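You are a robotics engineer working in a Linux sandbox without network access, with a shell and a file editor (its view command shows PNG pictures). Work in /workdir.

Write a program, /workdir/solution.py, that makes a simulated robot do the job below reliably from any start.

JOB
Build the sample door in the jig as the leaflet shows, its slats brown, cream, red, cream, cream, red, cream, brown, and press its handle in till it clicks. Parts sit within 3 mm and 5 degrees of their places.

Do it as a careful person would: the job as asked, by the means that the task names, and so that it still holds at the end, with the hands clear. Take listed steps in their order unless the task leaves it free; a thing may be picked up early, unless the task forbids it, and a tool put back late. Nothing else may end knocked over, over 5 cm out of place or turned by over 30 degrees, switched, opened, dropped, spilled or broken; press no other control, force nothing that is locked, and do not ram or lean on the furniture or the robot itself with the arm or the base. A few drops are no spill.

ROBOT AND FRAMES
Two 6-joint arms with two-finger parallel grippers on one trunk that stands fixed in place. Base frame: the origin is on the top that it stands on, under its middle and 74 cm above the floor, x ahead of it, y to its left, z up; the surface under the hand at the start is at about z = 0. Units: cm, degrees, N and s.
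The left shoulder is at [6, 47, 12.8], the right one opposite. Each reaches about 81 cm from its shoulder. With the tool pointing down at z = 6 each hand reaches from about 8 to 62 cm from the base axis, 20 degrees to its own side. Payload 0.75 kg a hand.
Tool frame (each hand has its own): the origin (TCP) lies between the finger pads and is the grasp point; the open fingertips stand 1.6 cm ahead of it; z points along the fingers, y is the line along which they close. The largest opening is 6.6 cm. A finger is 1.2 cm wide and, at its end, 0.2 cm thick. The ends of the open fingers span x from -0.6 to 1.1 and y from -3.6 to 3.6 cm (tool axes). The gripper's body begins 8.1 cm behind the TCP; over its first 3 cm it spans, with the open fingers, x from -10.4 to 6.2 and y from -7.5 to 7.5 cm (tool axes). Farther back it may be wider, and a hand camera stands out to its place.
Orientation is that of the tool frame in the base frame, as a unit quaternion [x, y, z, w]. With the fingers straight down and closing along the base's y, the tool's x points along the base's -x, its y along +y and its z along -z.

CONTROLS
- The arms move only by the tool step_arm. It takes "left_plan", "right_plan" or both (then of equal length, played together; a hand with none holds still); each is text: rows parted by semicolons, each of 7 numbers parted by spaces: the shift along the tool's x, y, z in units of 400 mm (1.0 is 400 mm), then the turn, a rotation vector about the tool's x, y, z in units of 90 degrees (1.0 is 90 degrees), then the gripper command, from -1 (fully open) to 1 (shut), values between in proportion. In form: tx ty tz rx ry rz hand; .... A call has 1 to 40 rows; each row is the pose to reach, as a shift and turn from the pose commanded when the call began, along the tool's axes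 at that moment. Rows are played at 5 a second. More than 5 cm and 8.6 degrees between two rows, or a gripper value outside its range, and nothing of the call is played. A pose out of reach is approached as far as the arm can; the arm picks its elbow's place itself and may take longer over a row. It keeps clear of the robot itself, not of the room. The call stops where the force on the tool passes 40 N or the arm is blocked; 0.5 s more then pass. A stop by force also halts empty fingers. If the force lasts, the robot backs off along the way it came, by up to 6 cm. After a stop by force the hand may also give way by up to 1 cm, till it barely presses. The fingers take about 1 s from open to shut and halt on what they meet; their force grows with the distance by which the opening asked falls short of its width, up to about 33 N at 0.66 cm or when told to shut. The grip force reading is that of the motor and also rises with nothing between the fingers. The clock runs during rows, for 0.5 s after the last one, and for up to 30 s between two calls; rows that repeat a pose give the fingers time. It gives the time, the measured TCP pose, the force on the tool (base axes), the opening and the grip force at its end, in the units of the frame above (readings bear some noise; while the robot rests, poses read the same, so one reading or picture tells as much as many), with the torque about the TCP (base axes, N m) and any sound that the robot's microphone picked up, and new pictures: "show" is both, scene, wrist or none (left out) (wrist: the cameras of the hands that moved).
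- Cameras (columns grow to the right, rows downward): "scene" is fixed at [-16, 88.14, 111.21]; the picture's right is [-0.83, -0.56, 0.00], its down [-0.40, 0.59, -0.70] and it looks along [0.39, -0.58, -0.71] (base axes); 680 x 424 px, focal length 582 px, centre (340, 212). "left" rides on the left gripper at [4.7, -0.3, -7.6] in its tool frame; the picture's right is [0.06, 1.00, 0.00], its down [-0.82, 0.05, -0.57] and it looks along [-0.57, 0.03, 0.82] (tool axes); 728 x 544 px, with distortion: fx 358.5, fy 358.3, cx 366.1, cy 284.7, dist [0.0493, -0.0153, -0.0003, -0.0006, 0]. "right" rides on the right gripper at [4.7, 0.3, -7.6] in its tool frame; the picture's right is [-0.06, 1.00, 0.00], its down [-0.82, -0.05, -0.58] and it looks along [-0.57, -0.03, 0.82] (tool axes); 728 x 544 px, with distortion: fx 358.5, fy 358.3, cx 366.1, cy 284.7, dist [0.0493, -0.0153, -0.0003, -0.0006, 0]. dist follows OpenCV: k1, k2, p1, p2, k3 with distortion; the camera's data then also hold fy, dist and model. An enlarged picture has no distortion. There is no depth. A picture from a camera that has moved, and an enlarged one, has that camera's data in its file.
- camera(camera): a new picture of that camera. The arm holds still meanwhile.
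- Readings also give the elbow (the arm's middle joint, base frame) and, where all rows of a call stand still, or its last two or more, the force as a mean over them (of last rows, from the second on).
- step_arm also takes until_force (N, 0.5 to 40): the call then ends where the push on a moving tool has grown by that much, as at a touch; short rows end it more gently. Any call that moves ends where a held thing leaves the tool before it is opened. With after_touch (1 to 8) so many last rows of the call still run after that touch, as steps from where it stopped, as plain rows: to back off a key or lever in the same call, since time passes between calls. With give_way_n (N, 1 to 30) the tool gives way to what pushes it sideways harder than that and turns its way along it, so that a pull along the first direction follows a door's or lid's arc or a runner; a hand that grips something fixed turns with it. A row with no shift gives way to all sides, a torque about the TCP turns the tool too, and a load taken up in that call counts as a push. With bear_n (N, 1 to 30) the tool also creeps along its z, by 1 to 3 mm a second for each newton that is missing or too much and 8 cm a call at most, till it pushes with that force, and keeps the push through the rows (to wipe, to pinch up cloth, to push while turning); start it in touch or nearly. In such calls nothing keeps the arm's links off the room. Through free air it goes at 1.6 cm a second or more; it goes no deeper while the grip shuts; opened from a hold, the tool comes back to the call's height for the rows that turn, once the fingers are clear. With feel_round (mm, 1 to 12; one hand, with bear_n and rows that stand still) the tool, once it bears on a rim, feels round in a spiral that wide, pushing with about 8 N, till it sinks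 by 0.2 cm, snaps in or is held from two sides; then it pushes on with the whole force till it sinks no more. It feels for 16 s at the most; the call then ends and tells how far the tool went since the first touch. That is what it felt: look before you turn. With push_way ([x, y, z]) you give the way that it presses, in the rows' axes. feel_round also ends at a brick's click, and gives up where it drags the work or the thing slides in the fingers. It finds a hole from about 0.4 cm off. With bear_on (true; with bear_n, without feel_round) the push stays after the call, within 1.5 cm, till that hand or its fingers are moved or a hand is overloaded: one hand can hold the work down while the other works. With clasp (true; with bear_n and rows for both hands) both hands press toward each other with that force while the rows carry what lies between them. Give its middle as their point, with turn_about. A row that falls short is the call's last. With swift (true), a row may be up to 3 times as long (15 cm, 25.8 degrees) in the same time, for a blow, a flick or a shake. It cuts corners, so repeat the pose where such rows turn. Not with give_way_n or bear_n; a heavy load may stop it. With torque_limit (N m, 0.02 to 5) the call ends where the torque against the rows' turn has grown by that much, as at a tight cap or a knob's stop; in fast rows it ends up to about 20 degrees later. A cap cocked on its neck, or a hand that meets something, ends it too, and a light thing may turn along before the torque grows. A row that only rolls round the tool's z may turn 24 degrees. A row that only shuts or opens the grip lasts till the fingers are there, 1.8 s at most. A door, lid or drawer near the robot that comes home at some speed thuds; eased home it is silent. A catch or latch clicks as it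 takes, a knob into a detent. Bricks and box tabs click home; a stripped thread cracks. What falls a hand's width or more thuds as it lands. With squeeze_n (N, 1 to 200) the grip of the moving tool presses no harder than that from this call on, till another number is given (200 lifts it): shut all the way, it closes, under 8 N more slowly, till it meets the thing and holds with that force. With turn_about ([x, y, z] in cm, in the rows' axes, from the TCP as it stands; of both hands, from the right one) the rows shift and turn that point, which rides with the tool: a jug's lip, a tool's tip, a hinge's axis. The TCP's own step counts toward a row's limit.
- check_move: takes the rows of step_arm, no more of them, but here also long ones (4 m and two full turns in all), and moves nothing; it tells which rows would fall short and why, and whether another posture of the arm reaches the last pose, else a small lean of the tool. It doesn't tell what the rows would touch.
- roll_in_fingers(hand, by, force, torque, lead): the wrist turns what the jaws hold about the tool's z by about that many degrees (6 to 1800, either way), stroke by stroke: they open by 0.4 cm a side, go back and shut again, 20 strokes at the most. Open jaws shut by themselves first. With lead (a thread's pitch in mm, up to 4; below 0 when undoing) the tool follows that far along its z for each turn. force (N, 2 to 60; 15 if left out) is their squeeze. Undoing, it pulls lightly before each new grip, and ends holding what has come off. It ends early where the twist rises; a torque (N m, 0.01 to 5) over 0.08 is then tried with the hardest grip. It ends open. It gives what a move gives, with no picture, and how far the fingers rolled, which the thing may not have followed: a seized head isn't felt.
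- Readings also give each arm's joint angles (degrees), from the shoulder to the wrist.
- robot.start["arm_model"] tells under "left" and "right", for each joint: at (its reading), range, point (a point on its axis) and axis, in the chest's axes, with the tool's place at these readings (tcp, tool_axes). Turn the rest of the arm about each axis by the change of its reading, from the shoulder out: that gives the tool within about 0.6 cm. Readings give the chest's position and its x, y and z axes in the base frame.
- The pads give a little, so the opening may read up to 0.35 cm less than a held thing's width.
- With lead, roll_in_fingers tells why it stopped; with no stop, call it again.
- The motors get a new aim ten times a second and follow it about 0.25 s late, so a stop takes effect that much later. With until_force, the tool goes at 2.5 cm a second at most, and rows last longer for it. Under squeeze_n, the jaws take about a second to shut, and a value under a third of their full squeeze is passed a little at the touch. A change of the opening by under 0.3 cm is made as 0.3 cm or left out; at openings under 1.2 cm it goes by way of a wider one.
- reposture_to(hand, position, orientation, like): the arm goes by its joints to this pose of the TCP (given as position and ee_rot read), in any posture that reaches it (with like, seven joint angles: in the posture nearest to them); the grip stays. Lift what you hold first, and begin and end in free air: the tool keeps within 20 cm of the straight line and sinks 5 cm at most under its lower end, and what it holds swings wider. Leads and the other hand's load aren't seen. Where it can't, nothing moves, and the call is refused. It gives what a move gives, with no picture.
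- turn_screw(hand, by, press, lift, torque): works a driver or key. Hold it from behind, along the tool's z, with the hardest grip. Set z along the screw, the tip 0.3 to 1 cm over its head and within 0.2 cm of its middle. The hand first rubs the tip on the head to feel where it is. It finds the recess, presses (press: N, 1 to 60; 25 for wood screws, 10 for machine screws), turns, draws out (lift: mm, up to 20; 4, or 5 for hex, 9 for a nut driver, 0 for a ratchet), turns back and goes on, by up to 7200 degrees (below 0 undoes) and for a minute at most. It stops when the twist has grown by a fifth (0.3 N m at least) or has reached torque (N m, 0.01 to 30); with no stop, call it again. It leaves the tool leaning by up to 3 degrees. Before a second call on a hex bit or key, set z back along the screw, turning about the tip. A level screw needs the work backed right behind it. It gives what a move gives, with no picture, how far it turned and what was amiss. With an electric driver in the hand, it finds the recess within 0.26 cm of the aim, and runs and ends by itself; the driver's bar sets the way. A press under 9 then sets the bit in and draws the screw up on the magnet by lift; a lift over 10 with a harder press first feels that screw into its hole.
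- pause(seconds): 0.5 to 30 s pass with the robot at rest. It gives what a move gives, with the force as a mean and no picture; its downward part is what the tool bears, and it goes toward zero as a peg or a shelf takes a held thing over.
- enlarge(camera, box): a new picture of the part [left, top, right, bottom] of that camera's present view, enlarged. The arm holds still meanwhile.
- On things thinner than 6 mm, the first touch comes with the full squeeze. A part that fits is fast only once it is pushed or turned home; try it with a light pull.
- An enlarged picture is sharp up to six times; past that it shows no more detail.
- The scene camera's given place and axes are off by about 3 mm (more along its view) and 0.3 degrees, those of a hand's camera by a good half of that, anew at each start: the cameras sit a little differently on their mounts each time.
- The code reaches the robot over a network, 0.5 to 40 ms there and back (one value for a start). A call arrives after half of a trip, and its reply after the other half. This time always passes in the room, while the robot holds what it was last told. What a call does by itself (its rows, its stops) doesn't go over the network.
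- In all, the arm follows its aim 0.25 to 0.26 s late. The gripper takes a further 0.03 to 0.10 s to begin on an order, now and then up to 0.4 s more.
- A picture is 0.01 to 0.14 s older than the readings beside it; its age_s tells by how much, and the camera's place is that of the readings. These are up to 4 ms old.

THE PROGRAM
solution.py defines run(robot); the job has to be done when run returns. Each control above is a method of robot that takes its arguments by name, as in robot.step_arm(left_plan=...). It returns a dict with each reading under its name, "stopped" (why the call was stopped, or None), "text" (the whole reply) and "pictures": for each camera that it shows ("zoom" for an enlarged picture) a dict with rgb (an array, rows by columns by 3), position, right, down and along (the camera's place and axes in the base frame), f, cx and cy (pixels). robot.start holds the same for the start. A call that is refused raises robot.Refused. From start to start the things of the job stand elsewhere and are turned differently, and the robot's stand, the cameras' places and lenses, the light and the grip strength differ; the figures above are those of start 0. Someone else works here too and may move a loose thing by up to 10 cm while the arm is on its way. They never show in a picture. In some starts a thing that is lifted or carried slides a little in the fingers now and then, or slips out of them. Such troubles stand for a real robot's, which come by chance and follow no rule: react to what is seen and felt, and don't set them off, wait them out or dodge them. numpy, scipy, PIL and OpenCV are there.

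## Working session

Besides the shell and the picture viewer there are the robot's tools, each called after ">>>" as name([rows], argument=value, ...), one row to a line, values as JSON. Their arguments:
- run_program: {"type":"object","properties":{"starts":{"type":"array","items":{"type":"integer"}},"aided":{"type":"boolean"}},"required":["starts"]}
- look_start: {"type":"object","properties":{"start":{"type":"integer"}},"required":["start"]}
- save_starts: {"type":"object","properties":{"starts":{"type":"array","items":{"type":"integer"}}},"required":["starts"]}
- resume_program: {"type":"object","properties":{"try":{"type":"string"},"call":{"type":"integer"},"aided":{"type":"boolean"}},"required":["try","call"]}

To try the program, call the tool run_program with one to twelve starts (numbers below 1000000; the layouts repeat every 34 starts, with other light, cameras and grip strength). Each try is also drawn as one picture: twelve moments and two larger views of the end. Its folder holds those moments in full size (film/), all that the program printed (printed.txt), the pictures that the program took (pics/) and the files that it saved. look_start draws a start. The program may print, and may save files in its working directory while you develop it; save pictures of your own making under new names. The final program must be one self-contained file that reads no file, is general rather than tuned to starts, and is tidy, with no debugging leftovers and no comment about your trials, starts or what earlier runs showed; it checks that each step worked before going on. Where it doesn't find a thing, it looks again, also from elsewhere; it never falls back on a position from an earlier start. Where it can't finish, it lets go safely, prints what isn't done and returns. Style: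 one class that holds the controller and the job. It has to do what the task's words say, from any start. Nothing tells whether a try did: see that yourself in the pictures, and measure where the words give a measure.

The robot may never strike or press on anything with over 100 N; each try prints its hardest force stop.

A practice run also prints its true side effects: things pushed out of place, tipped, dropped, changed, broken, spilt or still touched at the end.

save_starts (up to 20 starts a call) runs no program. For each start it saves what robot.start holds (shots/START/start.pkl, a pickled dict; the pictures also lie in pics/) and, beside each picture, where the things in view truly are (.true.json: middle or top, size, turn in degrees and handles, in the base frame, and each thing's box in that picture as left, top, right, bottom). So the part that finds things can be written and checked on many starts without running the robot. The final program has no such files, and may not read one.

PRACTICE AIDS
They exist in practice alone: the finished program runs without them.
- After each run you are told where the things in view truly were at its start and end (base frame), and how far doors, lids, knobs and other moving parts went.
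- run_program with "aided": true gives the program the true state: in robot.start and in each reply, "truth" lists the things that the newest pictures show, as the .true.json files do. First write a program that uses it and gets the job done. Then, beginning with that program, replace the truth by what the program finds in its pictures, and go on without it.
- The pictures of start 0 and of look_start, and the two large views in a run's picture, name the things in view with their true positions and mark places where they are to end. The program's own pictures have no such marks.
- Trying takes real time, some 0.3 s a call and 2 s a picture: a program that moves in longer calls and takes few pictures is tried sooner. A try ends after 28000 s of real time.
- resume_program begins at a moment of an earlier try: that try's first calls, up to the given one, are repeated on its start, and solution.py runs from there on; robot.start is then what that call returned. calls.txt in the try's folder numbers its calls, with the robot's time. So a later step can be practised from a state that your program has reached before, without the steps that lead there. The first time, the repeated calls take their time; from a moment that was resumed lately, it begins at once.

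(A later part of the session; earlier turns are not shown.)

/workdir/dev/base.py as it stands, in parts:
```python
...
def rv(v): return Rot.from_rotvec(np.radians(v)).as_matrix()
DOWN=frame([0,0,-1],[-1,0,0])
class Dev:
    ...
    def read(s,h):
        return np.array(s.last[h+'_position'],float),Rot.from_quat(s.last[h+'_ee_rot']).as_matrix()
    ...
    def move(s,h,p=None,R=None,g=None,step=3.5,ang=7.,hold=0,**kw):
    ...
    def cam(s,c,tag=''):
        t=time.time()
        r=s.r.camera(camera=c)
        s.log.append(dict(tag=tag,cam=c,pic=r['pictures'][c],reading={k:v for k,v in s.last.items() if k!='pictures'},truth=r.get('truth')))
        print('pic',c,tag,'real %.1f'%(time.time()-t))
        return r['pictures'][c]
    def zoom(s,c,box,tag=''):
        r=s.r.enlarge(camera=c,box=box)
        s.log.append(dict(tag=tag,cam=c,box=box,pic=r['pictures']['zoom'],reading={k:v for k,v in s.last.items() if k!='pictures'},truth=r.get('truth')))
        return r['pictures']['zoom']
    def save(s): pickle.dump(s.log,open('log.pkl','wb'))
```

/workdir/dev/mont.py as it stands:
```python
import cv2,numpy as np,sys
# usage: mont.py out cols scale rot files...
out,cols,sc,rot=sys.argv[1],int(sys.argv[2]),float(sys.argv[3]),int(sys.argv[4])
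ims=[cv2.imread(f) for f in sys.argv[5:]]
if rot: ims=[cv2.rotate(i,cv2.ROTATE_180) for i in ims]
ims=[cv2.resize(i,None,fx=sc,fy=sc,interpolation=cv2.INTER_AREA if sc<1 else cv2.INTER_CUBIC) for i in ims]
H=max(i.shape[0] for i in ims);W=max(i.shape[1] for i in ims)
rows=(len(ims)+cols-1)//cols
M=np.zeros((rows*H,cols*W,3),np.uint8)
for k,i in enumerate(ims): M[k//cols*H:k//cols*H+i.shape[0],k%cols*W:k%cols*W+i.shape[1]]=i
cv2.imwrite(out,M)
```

View /workdir/pics/m2.png

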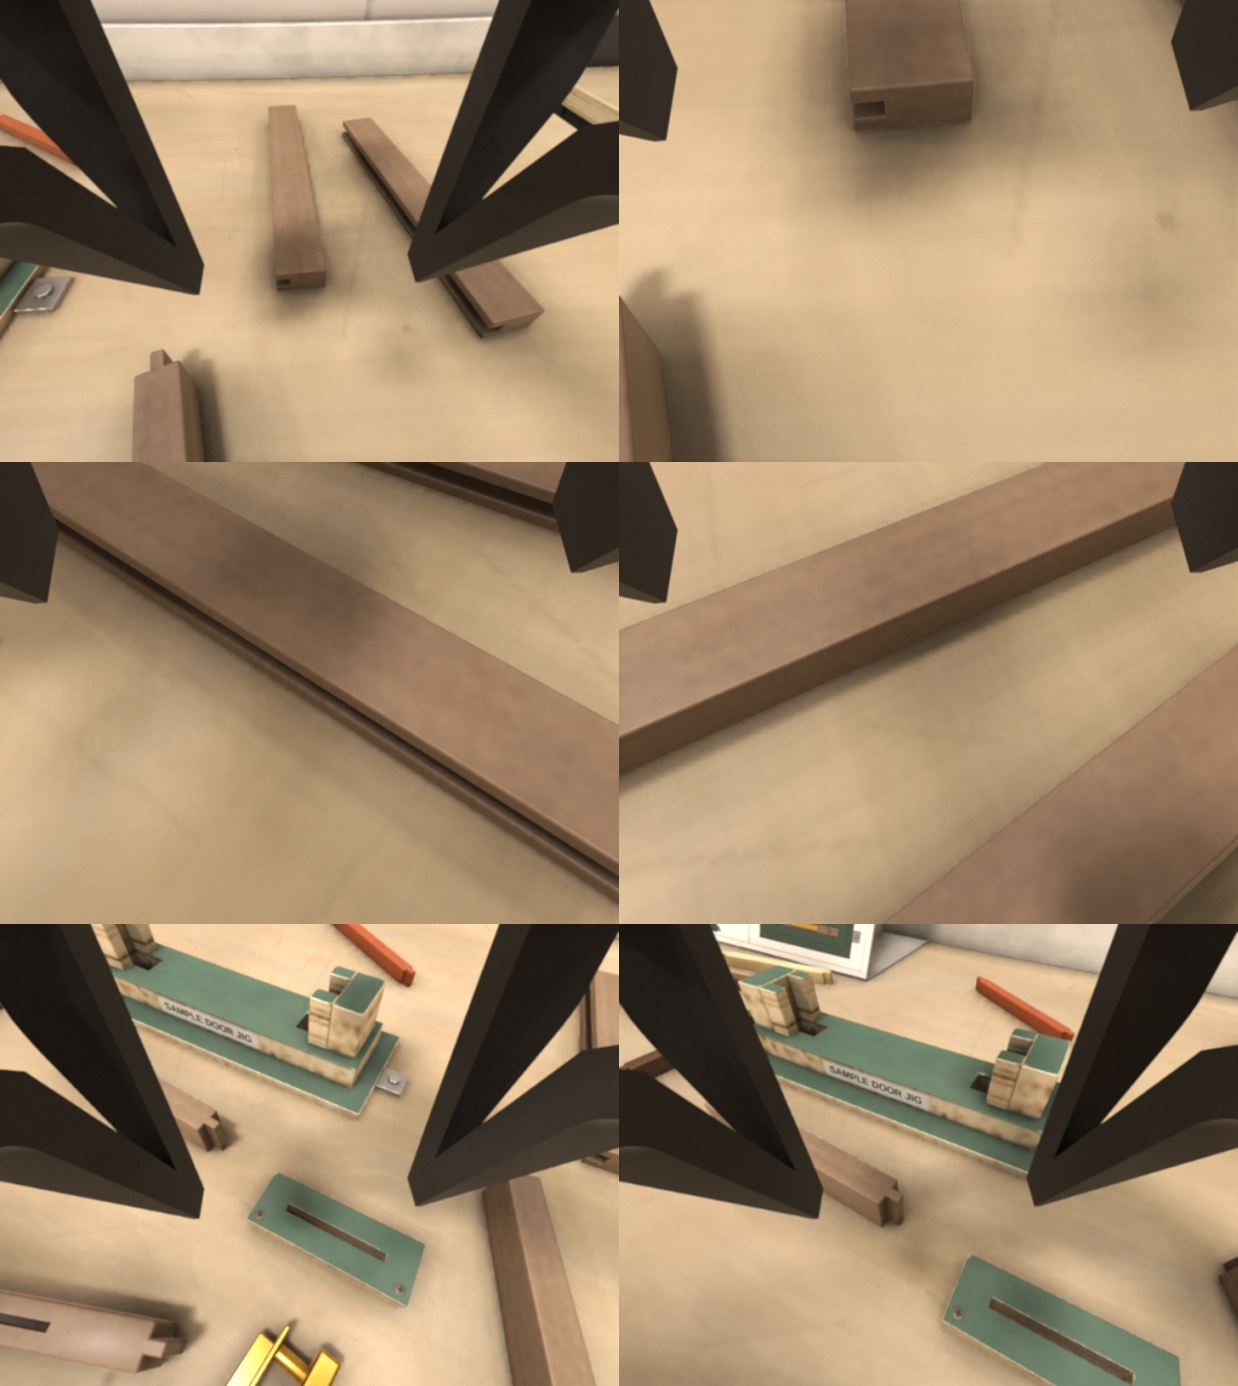

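```bash
cd /workdir; cat > dev/bp.py <<'E'
import json,numpy as np,sys
def bp(js,uv,z):
    c=json.load(open(js)); d=np.array(c['along'])+np.array(c['right'])*(uv[0]-c['cx'])/c['f']+np.array(c['down'])*(uv[1]-c['cy'])/c['f']
    p=np.array(c['position']); return p+d*(z-p[2])/d[2]
E
python3 -c "
import sys; sys.path.insert(0,'dev')
from bp import *
j='runs/003_start3/pics/006_zoom.json'; print(open(j).read())
for n,uv,z in [('base',(149,283),.8),('base',(229,378),.8),('base',(563,175),.8),('deck',(181,268),3),('deck',(232,329),3),('deck',(535,150),3),('blk',(194,242),6.5),('blk',(229,284),6.5),('blk',(251,269),6.5),('blk',(216,229),6.5),('blk',(527,112),6.5),('blk',(488,75),6.5),('chk',(276,258),6.5),('chk',(486,137),6.5),('rail',(352,363),3),('rail',(549,270),3)]: print(n,bp(j,uv,z).round(2))
"
cat > solution.py <<'E'
import sys; sys.path.insert(0,'/workdir/dev')
from base import *
def look(d,h,target,dist,az,el,tag,zoom=None,up=12,roll=0):
    al=np.array([np.cos(np.radians(el))*np.cos(np.radians(az)),np.cos(np.radians(el))*np.sin(np.radians(az)),-np.sin(np.radians(el))])
    R=rv([0,0,az])@rv([0,-(55.2-el+up),0])@DOWN
    R=rv(al*roll)@R
    c=np.array(target)-al*dist
    p=c-R@np.array([4.7,0,-7.6])
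    d.move(h,p,R)
    pic=d.cam(h,tag)
    if zoom:
        d.zoom(h,zoom,tag)
def run(robot):
    d=Dev(robot)
    d.move('left',[25,45,20],DOWN)
    J=[39,-5,3]
    Z=[166,0,566,300]
    d.move('right',[25,-30,20],DOWN)
    d.zoom('scene',[300,160,440,270],'scene')
    for dist,az,el in [(30,0,80),(30,0,55),(30,30,45),(28,60,60),(28,90,60),(28,90,85),(26,130,70),(28,30,70),(28,-20,65),(30,0,30)]:
        look(d,'right',J,dist,az,el,'jig',Z,up=20)
    for dist,az,el in [(17,0,88),(17,90,70),(17,45,50),(17,0,45)]:
        look(d,'right',[39,-15,5],dist,az,el,'pocket',Z,up=20)
    d.move('right',[25,-45,20],DOWN)
    for dist,az,el in [(30,0,80),(30,0,55),(30,-30,45),(28,-60,60),(28,-90,60),(28,-90,85),(26,-130,60),(28,-30,70),(28,20,65),(30,0,30)]:
        look(d,'left',J,dist,az,el,'jig',Z,up=20)
    for dist,az,el in [(17,0,88),(17,-90,70),(17,-45,50),(17,0,45)]:
        look(d,'left',[39,4,5],dist,az,el,'pocket',Z,up=20)
    d.save()
E
```

```text
{"position": [-34.48, 51.9, 132.46], "right": [-0.5774, -0.8165, 0.0], "down": [-0.66, 0.4667, -0.5887], "along": [0.4807, -0.3399, -0.8083], "f": 2245.1, "cx": 224.4, "cy": 200.4, "age_s": 0.108}
base [41.    5.05  0.8 ]
base [31.33  4.98  0.8 ]
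base [ 31.39 -25.02   0.8 ]
deck [39.49  3.3   3.  ]
deck [33.31  3.33  3.  ]
deck [ 33.2  -23.54   3.  ]
blk [38.75  2.67  6.5 ]
blk [34.54  2.71  6.5 ]
blk [34.68  0.78  6.5 ]
blk [38.78  0.81  6.5 ]
blk [ 34.32 -23.24   6.5 ]
blk [ 38.58 -23.12   6.5 ]
chk [34.43 -1.14  6.5 ]
chk [ 34.26 -19.41   6.5 ]
rail [26.39 -1.73  3.  ]
rail [ 24.53 -17.56   3.  ]
```

```bash
cd /workdir; sed -i 's/J=\[39,-5,3\]/J=[36.3,-10,3]/; s/\[39,-15,5\]/[36.3,-19.5,5]/; s/\[39,4,5\]/[36.3,-0.5,5]/' solution.py
```

```text
(no output)
```

>>> run_program(starts=[3], aided=true)

```text
start 3: the program ran to its end; ended at 67 s after 88 calls; force stops 0; side effects: none; picture: runs/006_start3/film.png
truly, at the start (base frame, cm): grooved oak stile middle [47.3, -41.6, 1.0], turned -87.0 degrees; grooved oak stile middle [43.5, -51.4, 1.0], turned -79.0 degrees; plain oak rail middle [24.8, -9.4, 1.5], turned -95.0 degrees; walnut slat middle [42.7, 21.9, 0.8], turned -85.0 degrees; maple slat middle [24.2, 26.0, 0.8], turned -90.0 degrees; cherry slat middle [54.6, -16.4, 0.8], turned -124.0 degrees; maple slat middle [33.6, 24.9, 0.8], turned -96.0 degrees; plain oak rail middle [22.8, -37.9, 1.5], turned 18.0 degrees; maple slat middle [49.1, 16.1, 0.8], turned -81.0 degrees; cherry slat middle [12.3, 8.7, 0.8], turned -106.0 degrees; maple slat middle [19.4, 16.3, 0.8], turned -97.0 degrees; walnut slat middle [32.8, 8.5, 0.8], turned -5.0 degrees; slotted oak rail middle [11.0, -14.7, 1.5], turned -73.0 degrees; brass carrying handle middle [12.6, -27.3, 0.7], turned -7.0 degrees; leaflet middle [62.6, 25.5, 13.3], turned -90.0 degrees
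truly, at the end (base frame, cm): grooved oak stile middle [47.3, -41.6, 1.0], turned -87.0 degrees; grooved oak stile middle [43.5, -51.4, 1.0], turned -79.0 degrees; plain oak rail middle [24.8, -9.4, 1.5], turned -95.0 degrees; walnut slat middle [42.7, 21.9, 0.8], turned -85.0 degrees; maple slat middle [24.2, 26.0, 0.8], turned -90.0 degrees; cherry slat middle [54.6, -16.4, 0.8], turned -124.0 degrees; maple slat middle [33.6, 24.9, 0.8], turned -96.0 degrees; plain oak rail middle [22.8, -37.9, 1.5], turned 18.0 degrees; maple slat middle [49.1, 16.1, 0.8], turned -81.0 degrees; cherry slat middle [12.3, 8.7, 0.8], turned -106.0 degrees; maple slat middle [19.4, 16.3, 0.8], turned -97.0 degrees; walnut slat middle [32.8, 8.5, 0.8], turned -5.0 degrees; slotted oak rail middle [11.0, -14.7, 1.5], turned -73.0 degrees; brass carrying handle middle [12.6, -27.3, 0.7], turned -7.0 degrees; leaflet middle [62.6, 25.5, 13.3], turned -90.0 degrees
7.3, 47.4, 0.0, 13.9, 3.6, 121.5, 59.3] t 39.7 real 2.1 None
pic left jig real 0.8
left cmd [ 26.13 -10.    22.06] err [-2.43 12.75 -1.77] [-0.1 -0.7 -0.4] F [0.7, -3.8, -0.5] w 6.61 J [76.5, 19.1, 0.0, 71.4, -20.3, 84.6, 77.2] t 41.2 real 0.9 None
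pic left jig real 0.8
left cmd [24.76 -3.34 20.01] err [-2.32 12.82 -1.78] [ 0.5 -0.9  0.6] F [0.3, -2.1, 0.3] w 6.61 J [77.2, -2.6, 0.0, 107.4, -27.4, 57.3, 59.0] t 42.8 real 0.9 None
pic left jig real 0.7
left cmd [32.56 -3.53 21.15] err [-2.47 13.25 -1.25] [-0.1 -1.3  0.2] F [-1.1, 2.4, -1.4] w 6.61 J [57.3, 6.0, 0.0, 89.6, -0.4, 68.5, -2.7] t 44.4 real 0.9 None
pic left jig real 0.8
left cmd [36.3  -2.53 21.15] err [-2.54 13.13 -1.12] [ 0.2 -1.2  0. ] F [-2.3, 2.4, -1.0] w 6.61 J [48.8, 11.0, 0.0, 82.4, 9.3, 74.6, -42.9] t 46.0 real 1.1 None
pic left jig real 1.1
left cmd [ 36.3 -10.9  22.6] err [-2.33 14.4  -1.72] [-3.8 -0.5 -0.4] F [-0.9, 1.3, -0.7] w 6.61 J [58.6, 45.4, 0.0, 22.9, -4.0, 116.6, -33.4] t 47.4 real 0.8 None
pic left jig real 0.7
left cmd [40.46 -5.04 19.41] err [-2.09 14.1  -2.75] [-3.6 -0.4  0.2] F [3.7, -3.1, 0.9] w 6.61 J [42.6, 25.8, 0.0, 67.1, 17.6, 83.9, -89.1] t 49.4 real 1.2 None
pic left jig real 0.8
left cmd [32.66 -7.9  22.17] err [-2.25 14.49 -2.17] [-4.2 -0.8 -0.1] F [0.0, 0.6, -0.6] w 6.61 J [59.4, 16.5, 0.0, 73.7, -1.2, 81.2, 29.4] t 53.0 real 2.0 None
pic left jig real 0.9
left cmd [ 30.79 -12.    21.73] err [-2.38 14.49 -1.4 ] [-4.4 -1.1 -0.3] F [-1.9, 4.4, -1.9] w 6.61 J [67.1, 25.0, 0.0, 60.3, -9.4, 89.6, 86.8] t 55.2 real 1.2 None
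pic left jig real 0.8
left cmd [ 19.02 -10.    15.98] err [-2.22 13.67 -1.57] [-4.9 -1.3  0.1] F [0.3, -1.1, 1.8] w 6.61 J [94.9, 17.4, 0.0, 95.2, -48.7, 75.0, 113.7] t 57.1 real 1.2 None
pic left jig real 1.1
left cmd [38.61 -0.5  13.54] err [-2.16 13.77 -2.13] [-4.5 -1.3 -0.1] F [-1.8, 1.7, -1.2] w 6.61 J [43.0, 24.5, 0.0, 78.4, 11.3, 82.7, 40.5] t 59.6 real 1.5 None
pic left pocket real 1.1
left cmd [36.3  -0.06 13.83] err [-2.06 13.68 -2.81] [-3.7 -0.5  0.3] F [3.1, -3.1, -0.9] w 6.61 J [47.2, 13.8, 0.0, 95.2, 6.3, 64.2, -44.9] t 63.0 real 2.0 None
pic left pocket real 0.9
left cmd [33.87  1.93 13.15] err [-2.06 13.6  -2.74] [-4.1 -0.4  0.2] F [2.2, -2.1, -0.2] w 6.61 J [50.9, -1.5, 0.0, 121.5, -1.1, 31.5, 7.4] t 65.2 real 1.4 None
pic left pocket real 1.1
left cmd [32.16 -0.5  12.82] err [-2.21 13.85 -2.22] [-4.6 -1.3  0.1] F [-1.0, 2.3, -0.1] w 6.61 J [67.2, 5.4, 0.0, 113.6, -36.3, 49.9, 89.6] t 67.2 real 1.2 None
pic left pocket real 0.9
```

```bash
cd /workdir; grep -v '^pic' runs/006_start3/printed.txt | head -22 | cut -c1-200; P=runs/006_start3/pics; python3 dev/mont.py pics/m2.png 4 0.5 1 $(ls $P/*_right.png | tail -n +2)
```

```text
left cmd [25. 45. 20.] err [-0.1  -0.08 -0.06] [-0.8  0.3  0. ] F [1.7, 0.3, 1.4] w 6.61 J [5.4, -32.0, 0.0, 124.8, 0.8, 87.4, 5.3] t 2.8 real 1.5 None
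right cmd [ 25. -30.  20.] err [ 0.07 -0.04 -0.1 ] [-0.5  0.2  0.3] F [1.8, 2.6, 1.2] w 6.61 J [41.8, -19.0, 0.0, 115.2, -0.2, 84.4, 41.5] t 4.7 real 1.0 None
right cmd [ 35.14 -10.    24.58] err [-0.07 -0.18 -0.3 ] [-0.9 -0.6 -0.1] F [-2.6, -4.0, -1.9] w 6.61 J [50.5, 27.1, 0.0, 48.5, 2.9, 107.7, 51.5] t 6.6 real 1.1 None
right cmd [ 26.13 -10.    22.06] err [-0.07  0.2  -0.87] [-1.3  0.1  0.2] F [1.0, 3.2, 0.7] w 6.61 J [70.7, 7.7, 0.0, 85.7, -19.5, 81.4, 72.2] t 8.0 real 0.7 None
right cmd [ 24.76 -16.66  20.01] err [-0.04  0.04 -0.43] [-1.  -0.3 -0.2] F [1.5, 2.3, 0.4] w 6.61 J [68.9, -14.5, 0.0, 116.9, -23.1, 56.3, 48.0] t 9.6 real 0.9 None
right cmd [ 32.56 -16.47  21.15] err [-0.21 -0.18 -0.33] [-0.9 -0.4  0. ] F [-2.4, -2.7, -1.1] w 6.61 J [47.9, -1.3, 0.0, 96.6, 2.5, 70.1, -12.8] t 11.4 real 1.0 None
right cmd [ 36.3  -17.47  21.15] err [-0.08 -0.23 -0.27] [-1.  -0.5 -0.3] F [-1.7, -1.7, 0.1] w 6.61 J [39.1, 5.3, 0.0, 88.2, 10.8, 77.2, -52.3] t 13.1 real 0.9 None
right cmd [36.3 -9.1 22.6] err [-0.19 -0.04 -0.34] [-0.3 -0.2  0.3] F [-3.6, -5.3, -1.8] w 6.61 J [54.1, 35.6, 0.0, 38.6, -6.8, 113.9, -38.6] t 14.4 real 0.7 None
right cmd [ 38.56 -12.7   20.29] err [ 0.29  0.11 -1.05] [-1.7  0.4 -0.1] F [3.7, 3.8, 0.8] w 6.61 J [44.6, 24.7, 0.0, 62.2, 4.2, 94.1, -84.9] t 16.4 real 1.1 None
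right cmd [ 32.66 -12.1   22.17] err [ 0.14  0.21 -1.01] [-1.5  0.2 -0.1] F [1.5, 2.2, 0.0] w 6.61 J [53.9, 13.9, 0.0, 75.0, -2.8, 87.7, 23.9] t 20.0 real 1.9 None
right cmd [30.79 -8.   21.73] err [-0.05 -0.11 -0.36] [-0.7 -0.4  0.2] F [-1.4, -4.5, -2.7] w 6.61 J [62.2, 19.6, 0.0, 66.7, -10.8, 92.7, 81.3] t 22.2 real 1.2 None
right cmd [ 19.02 -10.    15.98] err [-0.03  0.08 -0.76] [-1.4 -0.3 -0.1] F [0.2, 3.8, 0.2] w 6.61 J [91.9, 8.2, 0.0, 106.3, -47.4, 75.5, 108.1] t 24.1 real 1.0 None
right cmd [ 38.61 -19.5   13.54] err [-0.06 -0.33 -0.14] [-0.7 -0.6 -0. ] F [-2.9, -2.0, -0.3] w 6.61 J [36.7, 21.2, 0.0, 79.8, 6.8, 89.3, 36.1] t 26.4 real 1.4 None
right cmd [ 36.3  -19.94  13.83] err [ 0.18  0.01 -0.68] [-1.4  0.4  0.1] F [2.6, 1.7, -0.4] w 6.61 J [40.1, 10.2, 0.0, 95.7, 3.3, 72.1, -51.0] t 29.8 real 2.0 None
right cmd [ 33.87 -21.93  13.15] err [ 0.15 -0.07 -0.41] [-0.8  0.4  0.3] F [2.0, 2.0, -0.4] w 6.61 J [41.0, -7.4, 0.0, 121.8, 2.2, 41.4, -5.8] t 32.0 real 1.2 None
right cmd [ 32.16 -19.5   12.82] err [-0.09 -0.34 -0.29] [-0.8 -0.2  0.2] F [-1.0, -2.1, -0.2] w 6.61 J [59.7, -2.3, 0.0, 118.5, -33.6, 52.9, 77.3] t 34.0 real 1.1 None
right cmd [ 25. -45.  20.] err [-0.05  0.   -0.49] [-0.2  0.1  0.2] F [0.4, 0.3, -2.4] w 6.61 J [6.2, -32.0, 0.0, 125.7, -0.2, 86.5, 5.9] t 36.2 real 1.3 None
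left cmd [ 35.14 -10.    24.58] err [-2.26 13.1  -1.34] [ 0.7 -0.8  0.2] F [-0.7, 1.2, -0.4] w 6.61 J [57.3, 47.4, 0.0, 13.9, 3.6, 121.5, 59.3] t 39.7 real 2.1 None
left cmd [ 26.13 -10.    22.06] err [-2.43 12.75 -1.77] [-0.1 -0.7 -0.4] F [0.7, -3.8, -0.5] w 6.61 J [76.5, 19.1, 0.0, 71.4, -20.3, 84.6, 77.2] t 41.2 real 0.9 None
left cmd [24.76 -3.34 20.01] err [-2.32 12.82 -1.78] [ 0.5 -0.9  0.6] F [0.3, -2.1, 0.3] w 6.61 J [77.2, -2.6, 0.0, 107.4, -27.4, 57.3, 59.0] t 42.8 real 0.9 None
left cmd [32.56 -3.53 21.15] err [-2.47 13.25 -1.25] [-0.1 -1.3  0.2] F [-1.1, 2.4, -1.4] w 6.61 J [57.3, 6.0, 0.0, 89.6, -0.4, 68.5, -2.7] t 44.4 real 0.9 None
left cmd [36.3  -2.53 21.15] err [-2.54 13.13 -1.12] [ 0.2 -1.2  0. ] F [-2.3, 2.4, -1.0] w 6.61 J [48.8, 11.0, 0.0, 82.4, 9.3, 74.6, -42.9] t 46.0 real 1.1 None
```

View /workdir/pics/m2.png

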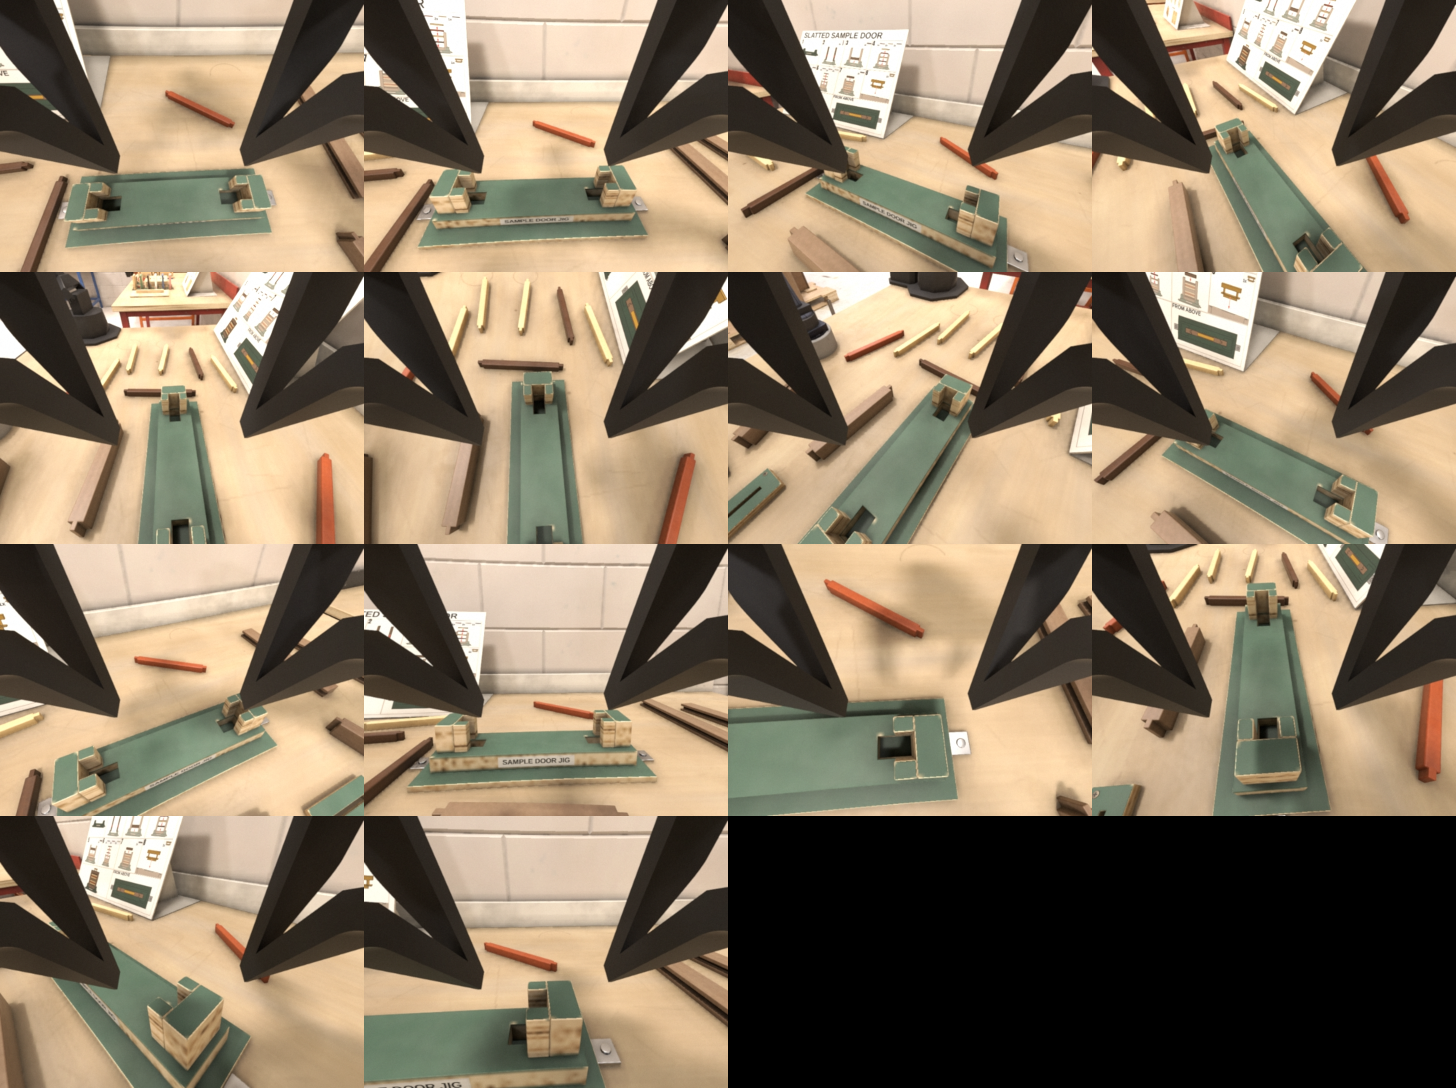

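```bash
cd /workdir; cat > dev/vis.py <<'E'
import numpy as np, cv2, pickle, itertools
from scipy.spatial.transform import Rotation as Rot
from types import SimpleNamespace as NS
def pose(R=np.eye(3),p=(0,0,0)):
    T=np.eye(4); T[:3,:3]=R; T[:3,3]=p; return T
def rv(v): return Rot.from_rotvec(np.radians(v)).as_matrix()
def twist(x): return pose(Rot.from_rotvec(x[3:]).as_matrix(),x[:3])
def untwist(T): return np.r_[T[:3,3],Rot.from_matrix(T[:3,:3]).as_rotvec()]
def inv(T): return pose(T[:3,:3].T,-T[:3,:3].T@T[:3,3])
def app(T,X): return np.asarray(X)@T[:3,:3].T+T[:3,3]
def mkview(pic):
    R=np.column_stack([pic['right'],pic['down'],pic['along']]); R=Rot.from_matrix(R).as_matrix()
    return NS(rgb=pic['rgb'],T=pose(R,pic['position']),f=np.array([pic['f'],pic.get('fy',pic['f'])]),c=np.array([pic['cx'],pic['cy']])-OFF,dist=pic.get('dist'))
OFF=0.5
def proj(v,Xc):
    z=np.maximum(Xc[...,2:],0.5); x=Xc[...,:2]/z
    if v.dist is not None:
        k1,k2,p1,p2=v.dist[:4]; r=np.minimum((x*x).sum(-1,keepdims=True),2.5); a,b=x[...,:1],x[...,1:]
        x=x*(1+k1*r+k2*r*r)+np.concatenate([2*p1*a*b+p2*(r+2*a*a),p1*(r+2*b*b)+2*p2*a*b],-1)
    return x*v.f+v.c
def inside(B,X):
    return ((X[:,None]>B[None,:,0])&(X[:,None]<B[None,:,1])).all(-1).any(-1)
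def topo(B,step=0.3,eps=0.02):
    out=[]
    for i,b in enumerate(B):
        for a in range(3):
            j,k=(a+1)%3,(a+2)%3; L=b[1,a]-b[0,a]; n=max(2,int(L/step))
            if L<0.25: continue
            t=(0.1+(L-0.2)*(np.arange(n)+.5)/n)/L
            for sj,sk in itertools.product((0,1),(0,1)):
                W=np.zeros((n,3)); W[:,a]=t; W[:,j]=sj; W[:,k]=sk
                X=b[0]+W*(b[1]-b[0]); occ=[]; offs=[]
                for ej,ek in itertools.product((-1,1),(-1,1)):
                    o=np.zeros(3); o[j]=ej; o[k]=ek; offs.append(o); occ.append(inside(B,X+o*eps))
                occ=np.array(occ); cnt=occ.sum(0); N=-(occ.T.astype(float)@np.array(offs))
                for m in np.nonzero((cnt==1)|(cnt==3))[0]: out.append((i,a,*W[m],*N[m],cnt[m]))
    o=np.array(out); return NS(box=o[:,0].astype(int),axis=o[:,1].astype(int),W=o[:,2:5],N=o[:,5:8],convex=o[:,8]==1)
def points(B,t,bevel=0): return B[t.box,0]+t.W*(B[t.box,1]-B[t.box,0])-t.N*t.convex[:,None]*bevel*0.293
def hidden(B,X,c):
    d=c-X; d=np.where(abs(d)<1e-9,1e-9,d)[:,None]
    t0=(B[None,:,0]-X[:,None])/d; t1=(B[None,:,1]-X[:,None])/d
    lo=np.minimum(t0,t1).max(-1); hi=np.maximum(t0,t1).min(-1)
    return ((hi>np.maximum(lo,0))&(lo<1)).any(-1)
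def box(x,y,z): return np.array([sorted(x),sorted(y),sorted(z)],float).T
def sample(img,uv):
    s=uv.shape[:-1]; m=uv.reshape(s[0],-1,2).astype(np.float32)
    return cv2.remap(img,m,None,cv2.INTER_LINEAR,borderMode=cv2.BORDER_REPLICATE).reshape(*s,-1)
def search(img,uv,n,rng,prior=None):
    s=np.arange(-rng-1,rng+1.01,0.5); tng=np.c_[-n[:,1],n[:,0]]
    P=sum(sample(img,uv[:,None]+n[:,None]*s[None,:,None]+tng[:,None]*k) for k in(-1.5,0,1.5))/3
    G=np.linalg.norm(P[:,2:]-P[:,:-2],axis=-1); s=s[1:-1]
    pk=np.zeros_like(G); pk[:,1:-1]=G[:,1:-1]*(G[:,1:-1]>=G[:,2:])*(G[:,1:-1]>G[:,:-2])
    i=np.clip((pk**0.5*np.exp(-.5*(s/(rng*.6))**2)).argmax(1),1,len(s)-2); r=np.arange(len(i))
    a,b,c=G[r,i-1],G[r,i],G[r,i+1]
    return s[i]+0.5*np.clip(0.5*(a-c)/np.minimum(a-2*b+c,-1e-9),-1,1),pk[r,i]
def draw(v,uv,col=(0,255,0),im=None,sc=1):
    if im is None: im=cv2.resize(np.ascontiguousarray(v.rgb[...,::-1]),None,fx=sc,fy=sc,interpolation=cv2.INTER_CUBIC)
    for p in uv: cv2.circle(im,tuple(np.round(((p+.5)*sc-.5)*16).astype(int).clip(-10**6,10**6).tolist()),12,col,-1,cv2.LINE_AA,4)
    return im
def darkmask(rgb):
    g=cv2.GaussianBlur(rgb,(0,0),1.5).max(-1); m=(g<62).astype(np.uint8)
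    m=cv2.morphologyEx(m,cv2.MORPH_OPEN,np.ones((5,5)))
    n,l,st,_=cv2.connectedComponentsWithStats(m)
    keep=[i for i in range(1,n) if (l[-1]==i).any() or (l[:,0]==i).any() or (l[:,-1]==i).any()]
    return cv2.dilate(np.isin(l,keep).astype(np.uint8),np.ones((21,21)))>0
def grid(ims,cols):
    H=max(i.shape[0] for i in ims);W=max(i.shape[1] for i in ims); rows=(len(ims)+cols-1)//cols
    M=np.zeros((rows*H,cols*W,3),np.uint8)
    for k,i in enumerate(ims): M[k//cols*H:k//cols*H+i.shape[0],k%cols*W:k%cols*W+i.shape[1]]=i
    return M
E
cat > dev/jig0.py <<'E'
from vis import *
def jigB(p):
    bl,bw,bh,dl,dw,dh,pi,po,pw,ko,kw,kh,ci,ch=p
    B=[box((-bl,bl),(-bw,bw),(-1,bh)),box((-pi,pi),(-dw,dw),(bh,dh))]
    for s in(-1,1):
        B+=[box((s*po,s*dl),(-dw,dw),(bh,dh)),box((s*po,s*ko),(-kw,kw),(dh,kh))]
        for t in(-1,1): B+=[box((s*pi,s*po),(t*pw,t*dw),(bh,dh)),box((s*ci,s*po),(t*pw,t*kw),(dh,ch))]
    B[0][0,2]=0
    return np.array(B)
names='bl bw bh dl dw dh pi po pw ko kw kh ci ch'.split()
P0=np.array([15,4.85,.8,13.4,3.1,3.0,7.5,10.9,1.02,12.9,2.1,6.5,9.1,6.5])
if __name__=='__main__':
    log=pickle.load(open('../runs/006_start3/log.pkl','rb'))
    B=jigB(P0); t=topo(B); X=points(B,t); TJ=pose(rv([0,0,90]),(36.3,-10,0)); ims=[]
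    for e in [log[i] for i in(0,1,3,9,21,22)]:
        v=mkview(e['pic']); C=inv(v.T)@TJ; vis=~hidden(B,X+t.N*.02,inv(C)[:3,3])
        ims.append(draw(v,proj(v,app(C,X[vis])),(255,0,255)))
    cv2.imwrite('../pics/m1.png',grid(ims,2))
E
cd dev; python3 jig0.py
```

```text
(no output)
```

View /workdir/pics/m1.png

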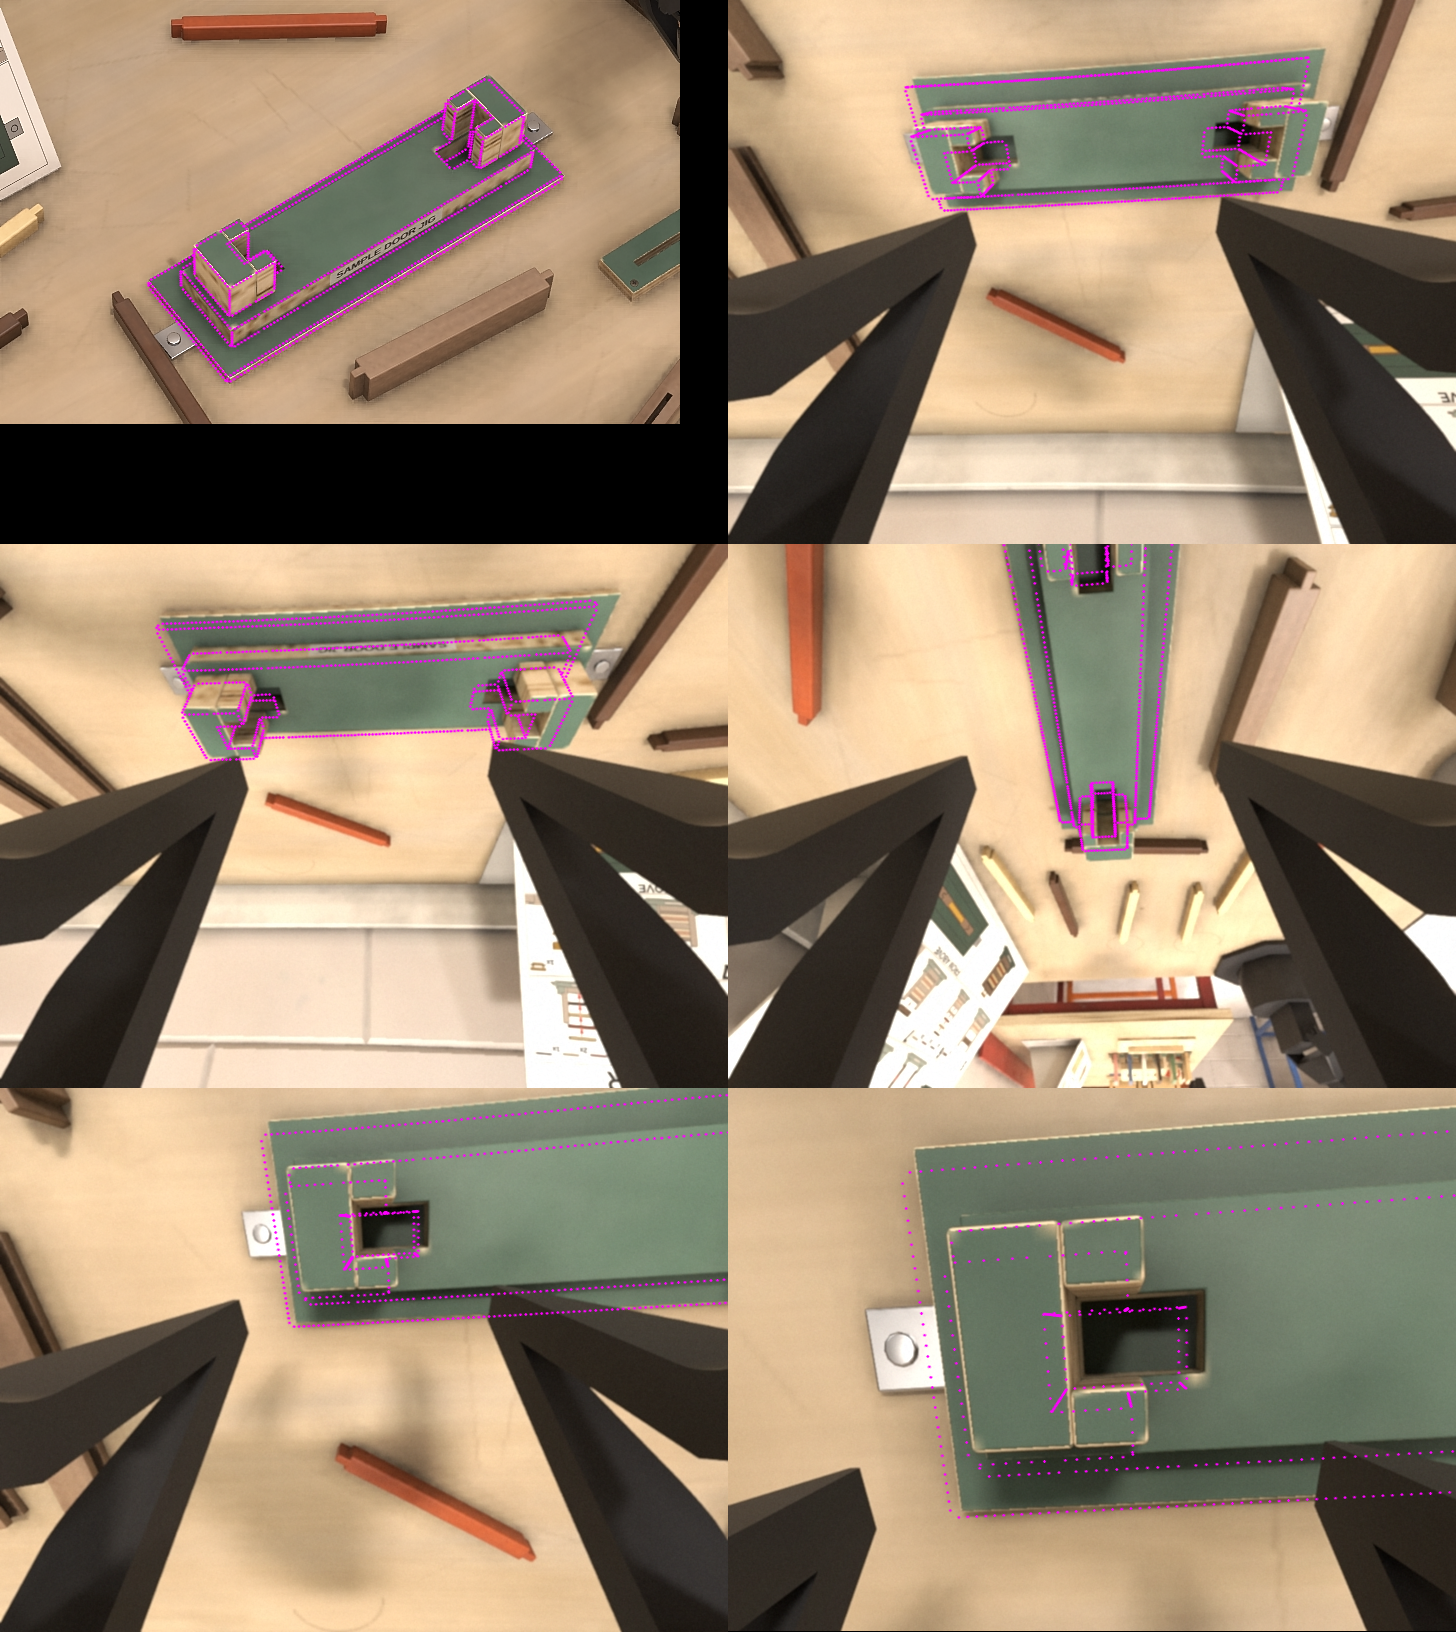

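```bash
cd /workdir/dev; python3 -c "
from vis import *
log=pickle.load(open('../runs/006_start3/log.pkl','rb'))
ims=[]
for i,(x,y) in [(22,(200,100)),(24,(200,50)),(26,(200,100)),(28,(200,100))]:
    im=log[i]['pic']['rgb'][...,::-1]; im=(255*(im/255.)**.7).astype(np.uint8)
    ims.append(cv2.resize(im[y:y+300,x:x+340],None,fx=2,fy=2,interpolation=cv2.INTER_CUBIC))
cv2.imwrite('../pics/m1.png',grid(ims,2))
"
```

```text
(no output)
```

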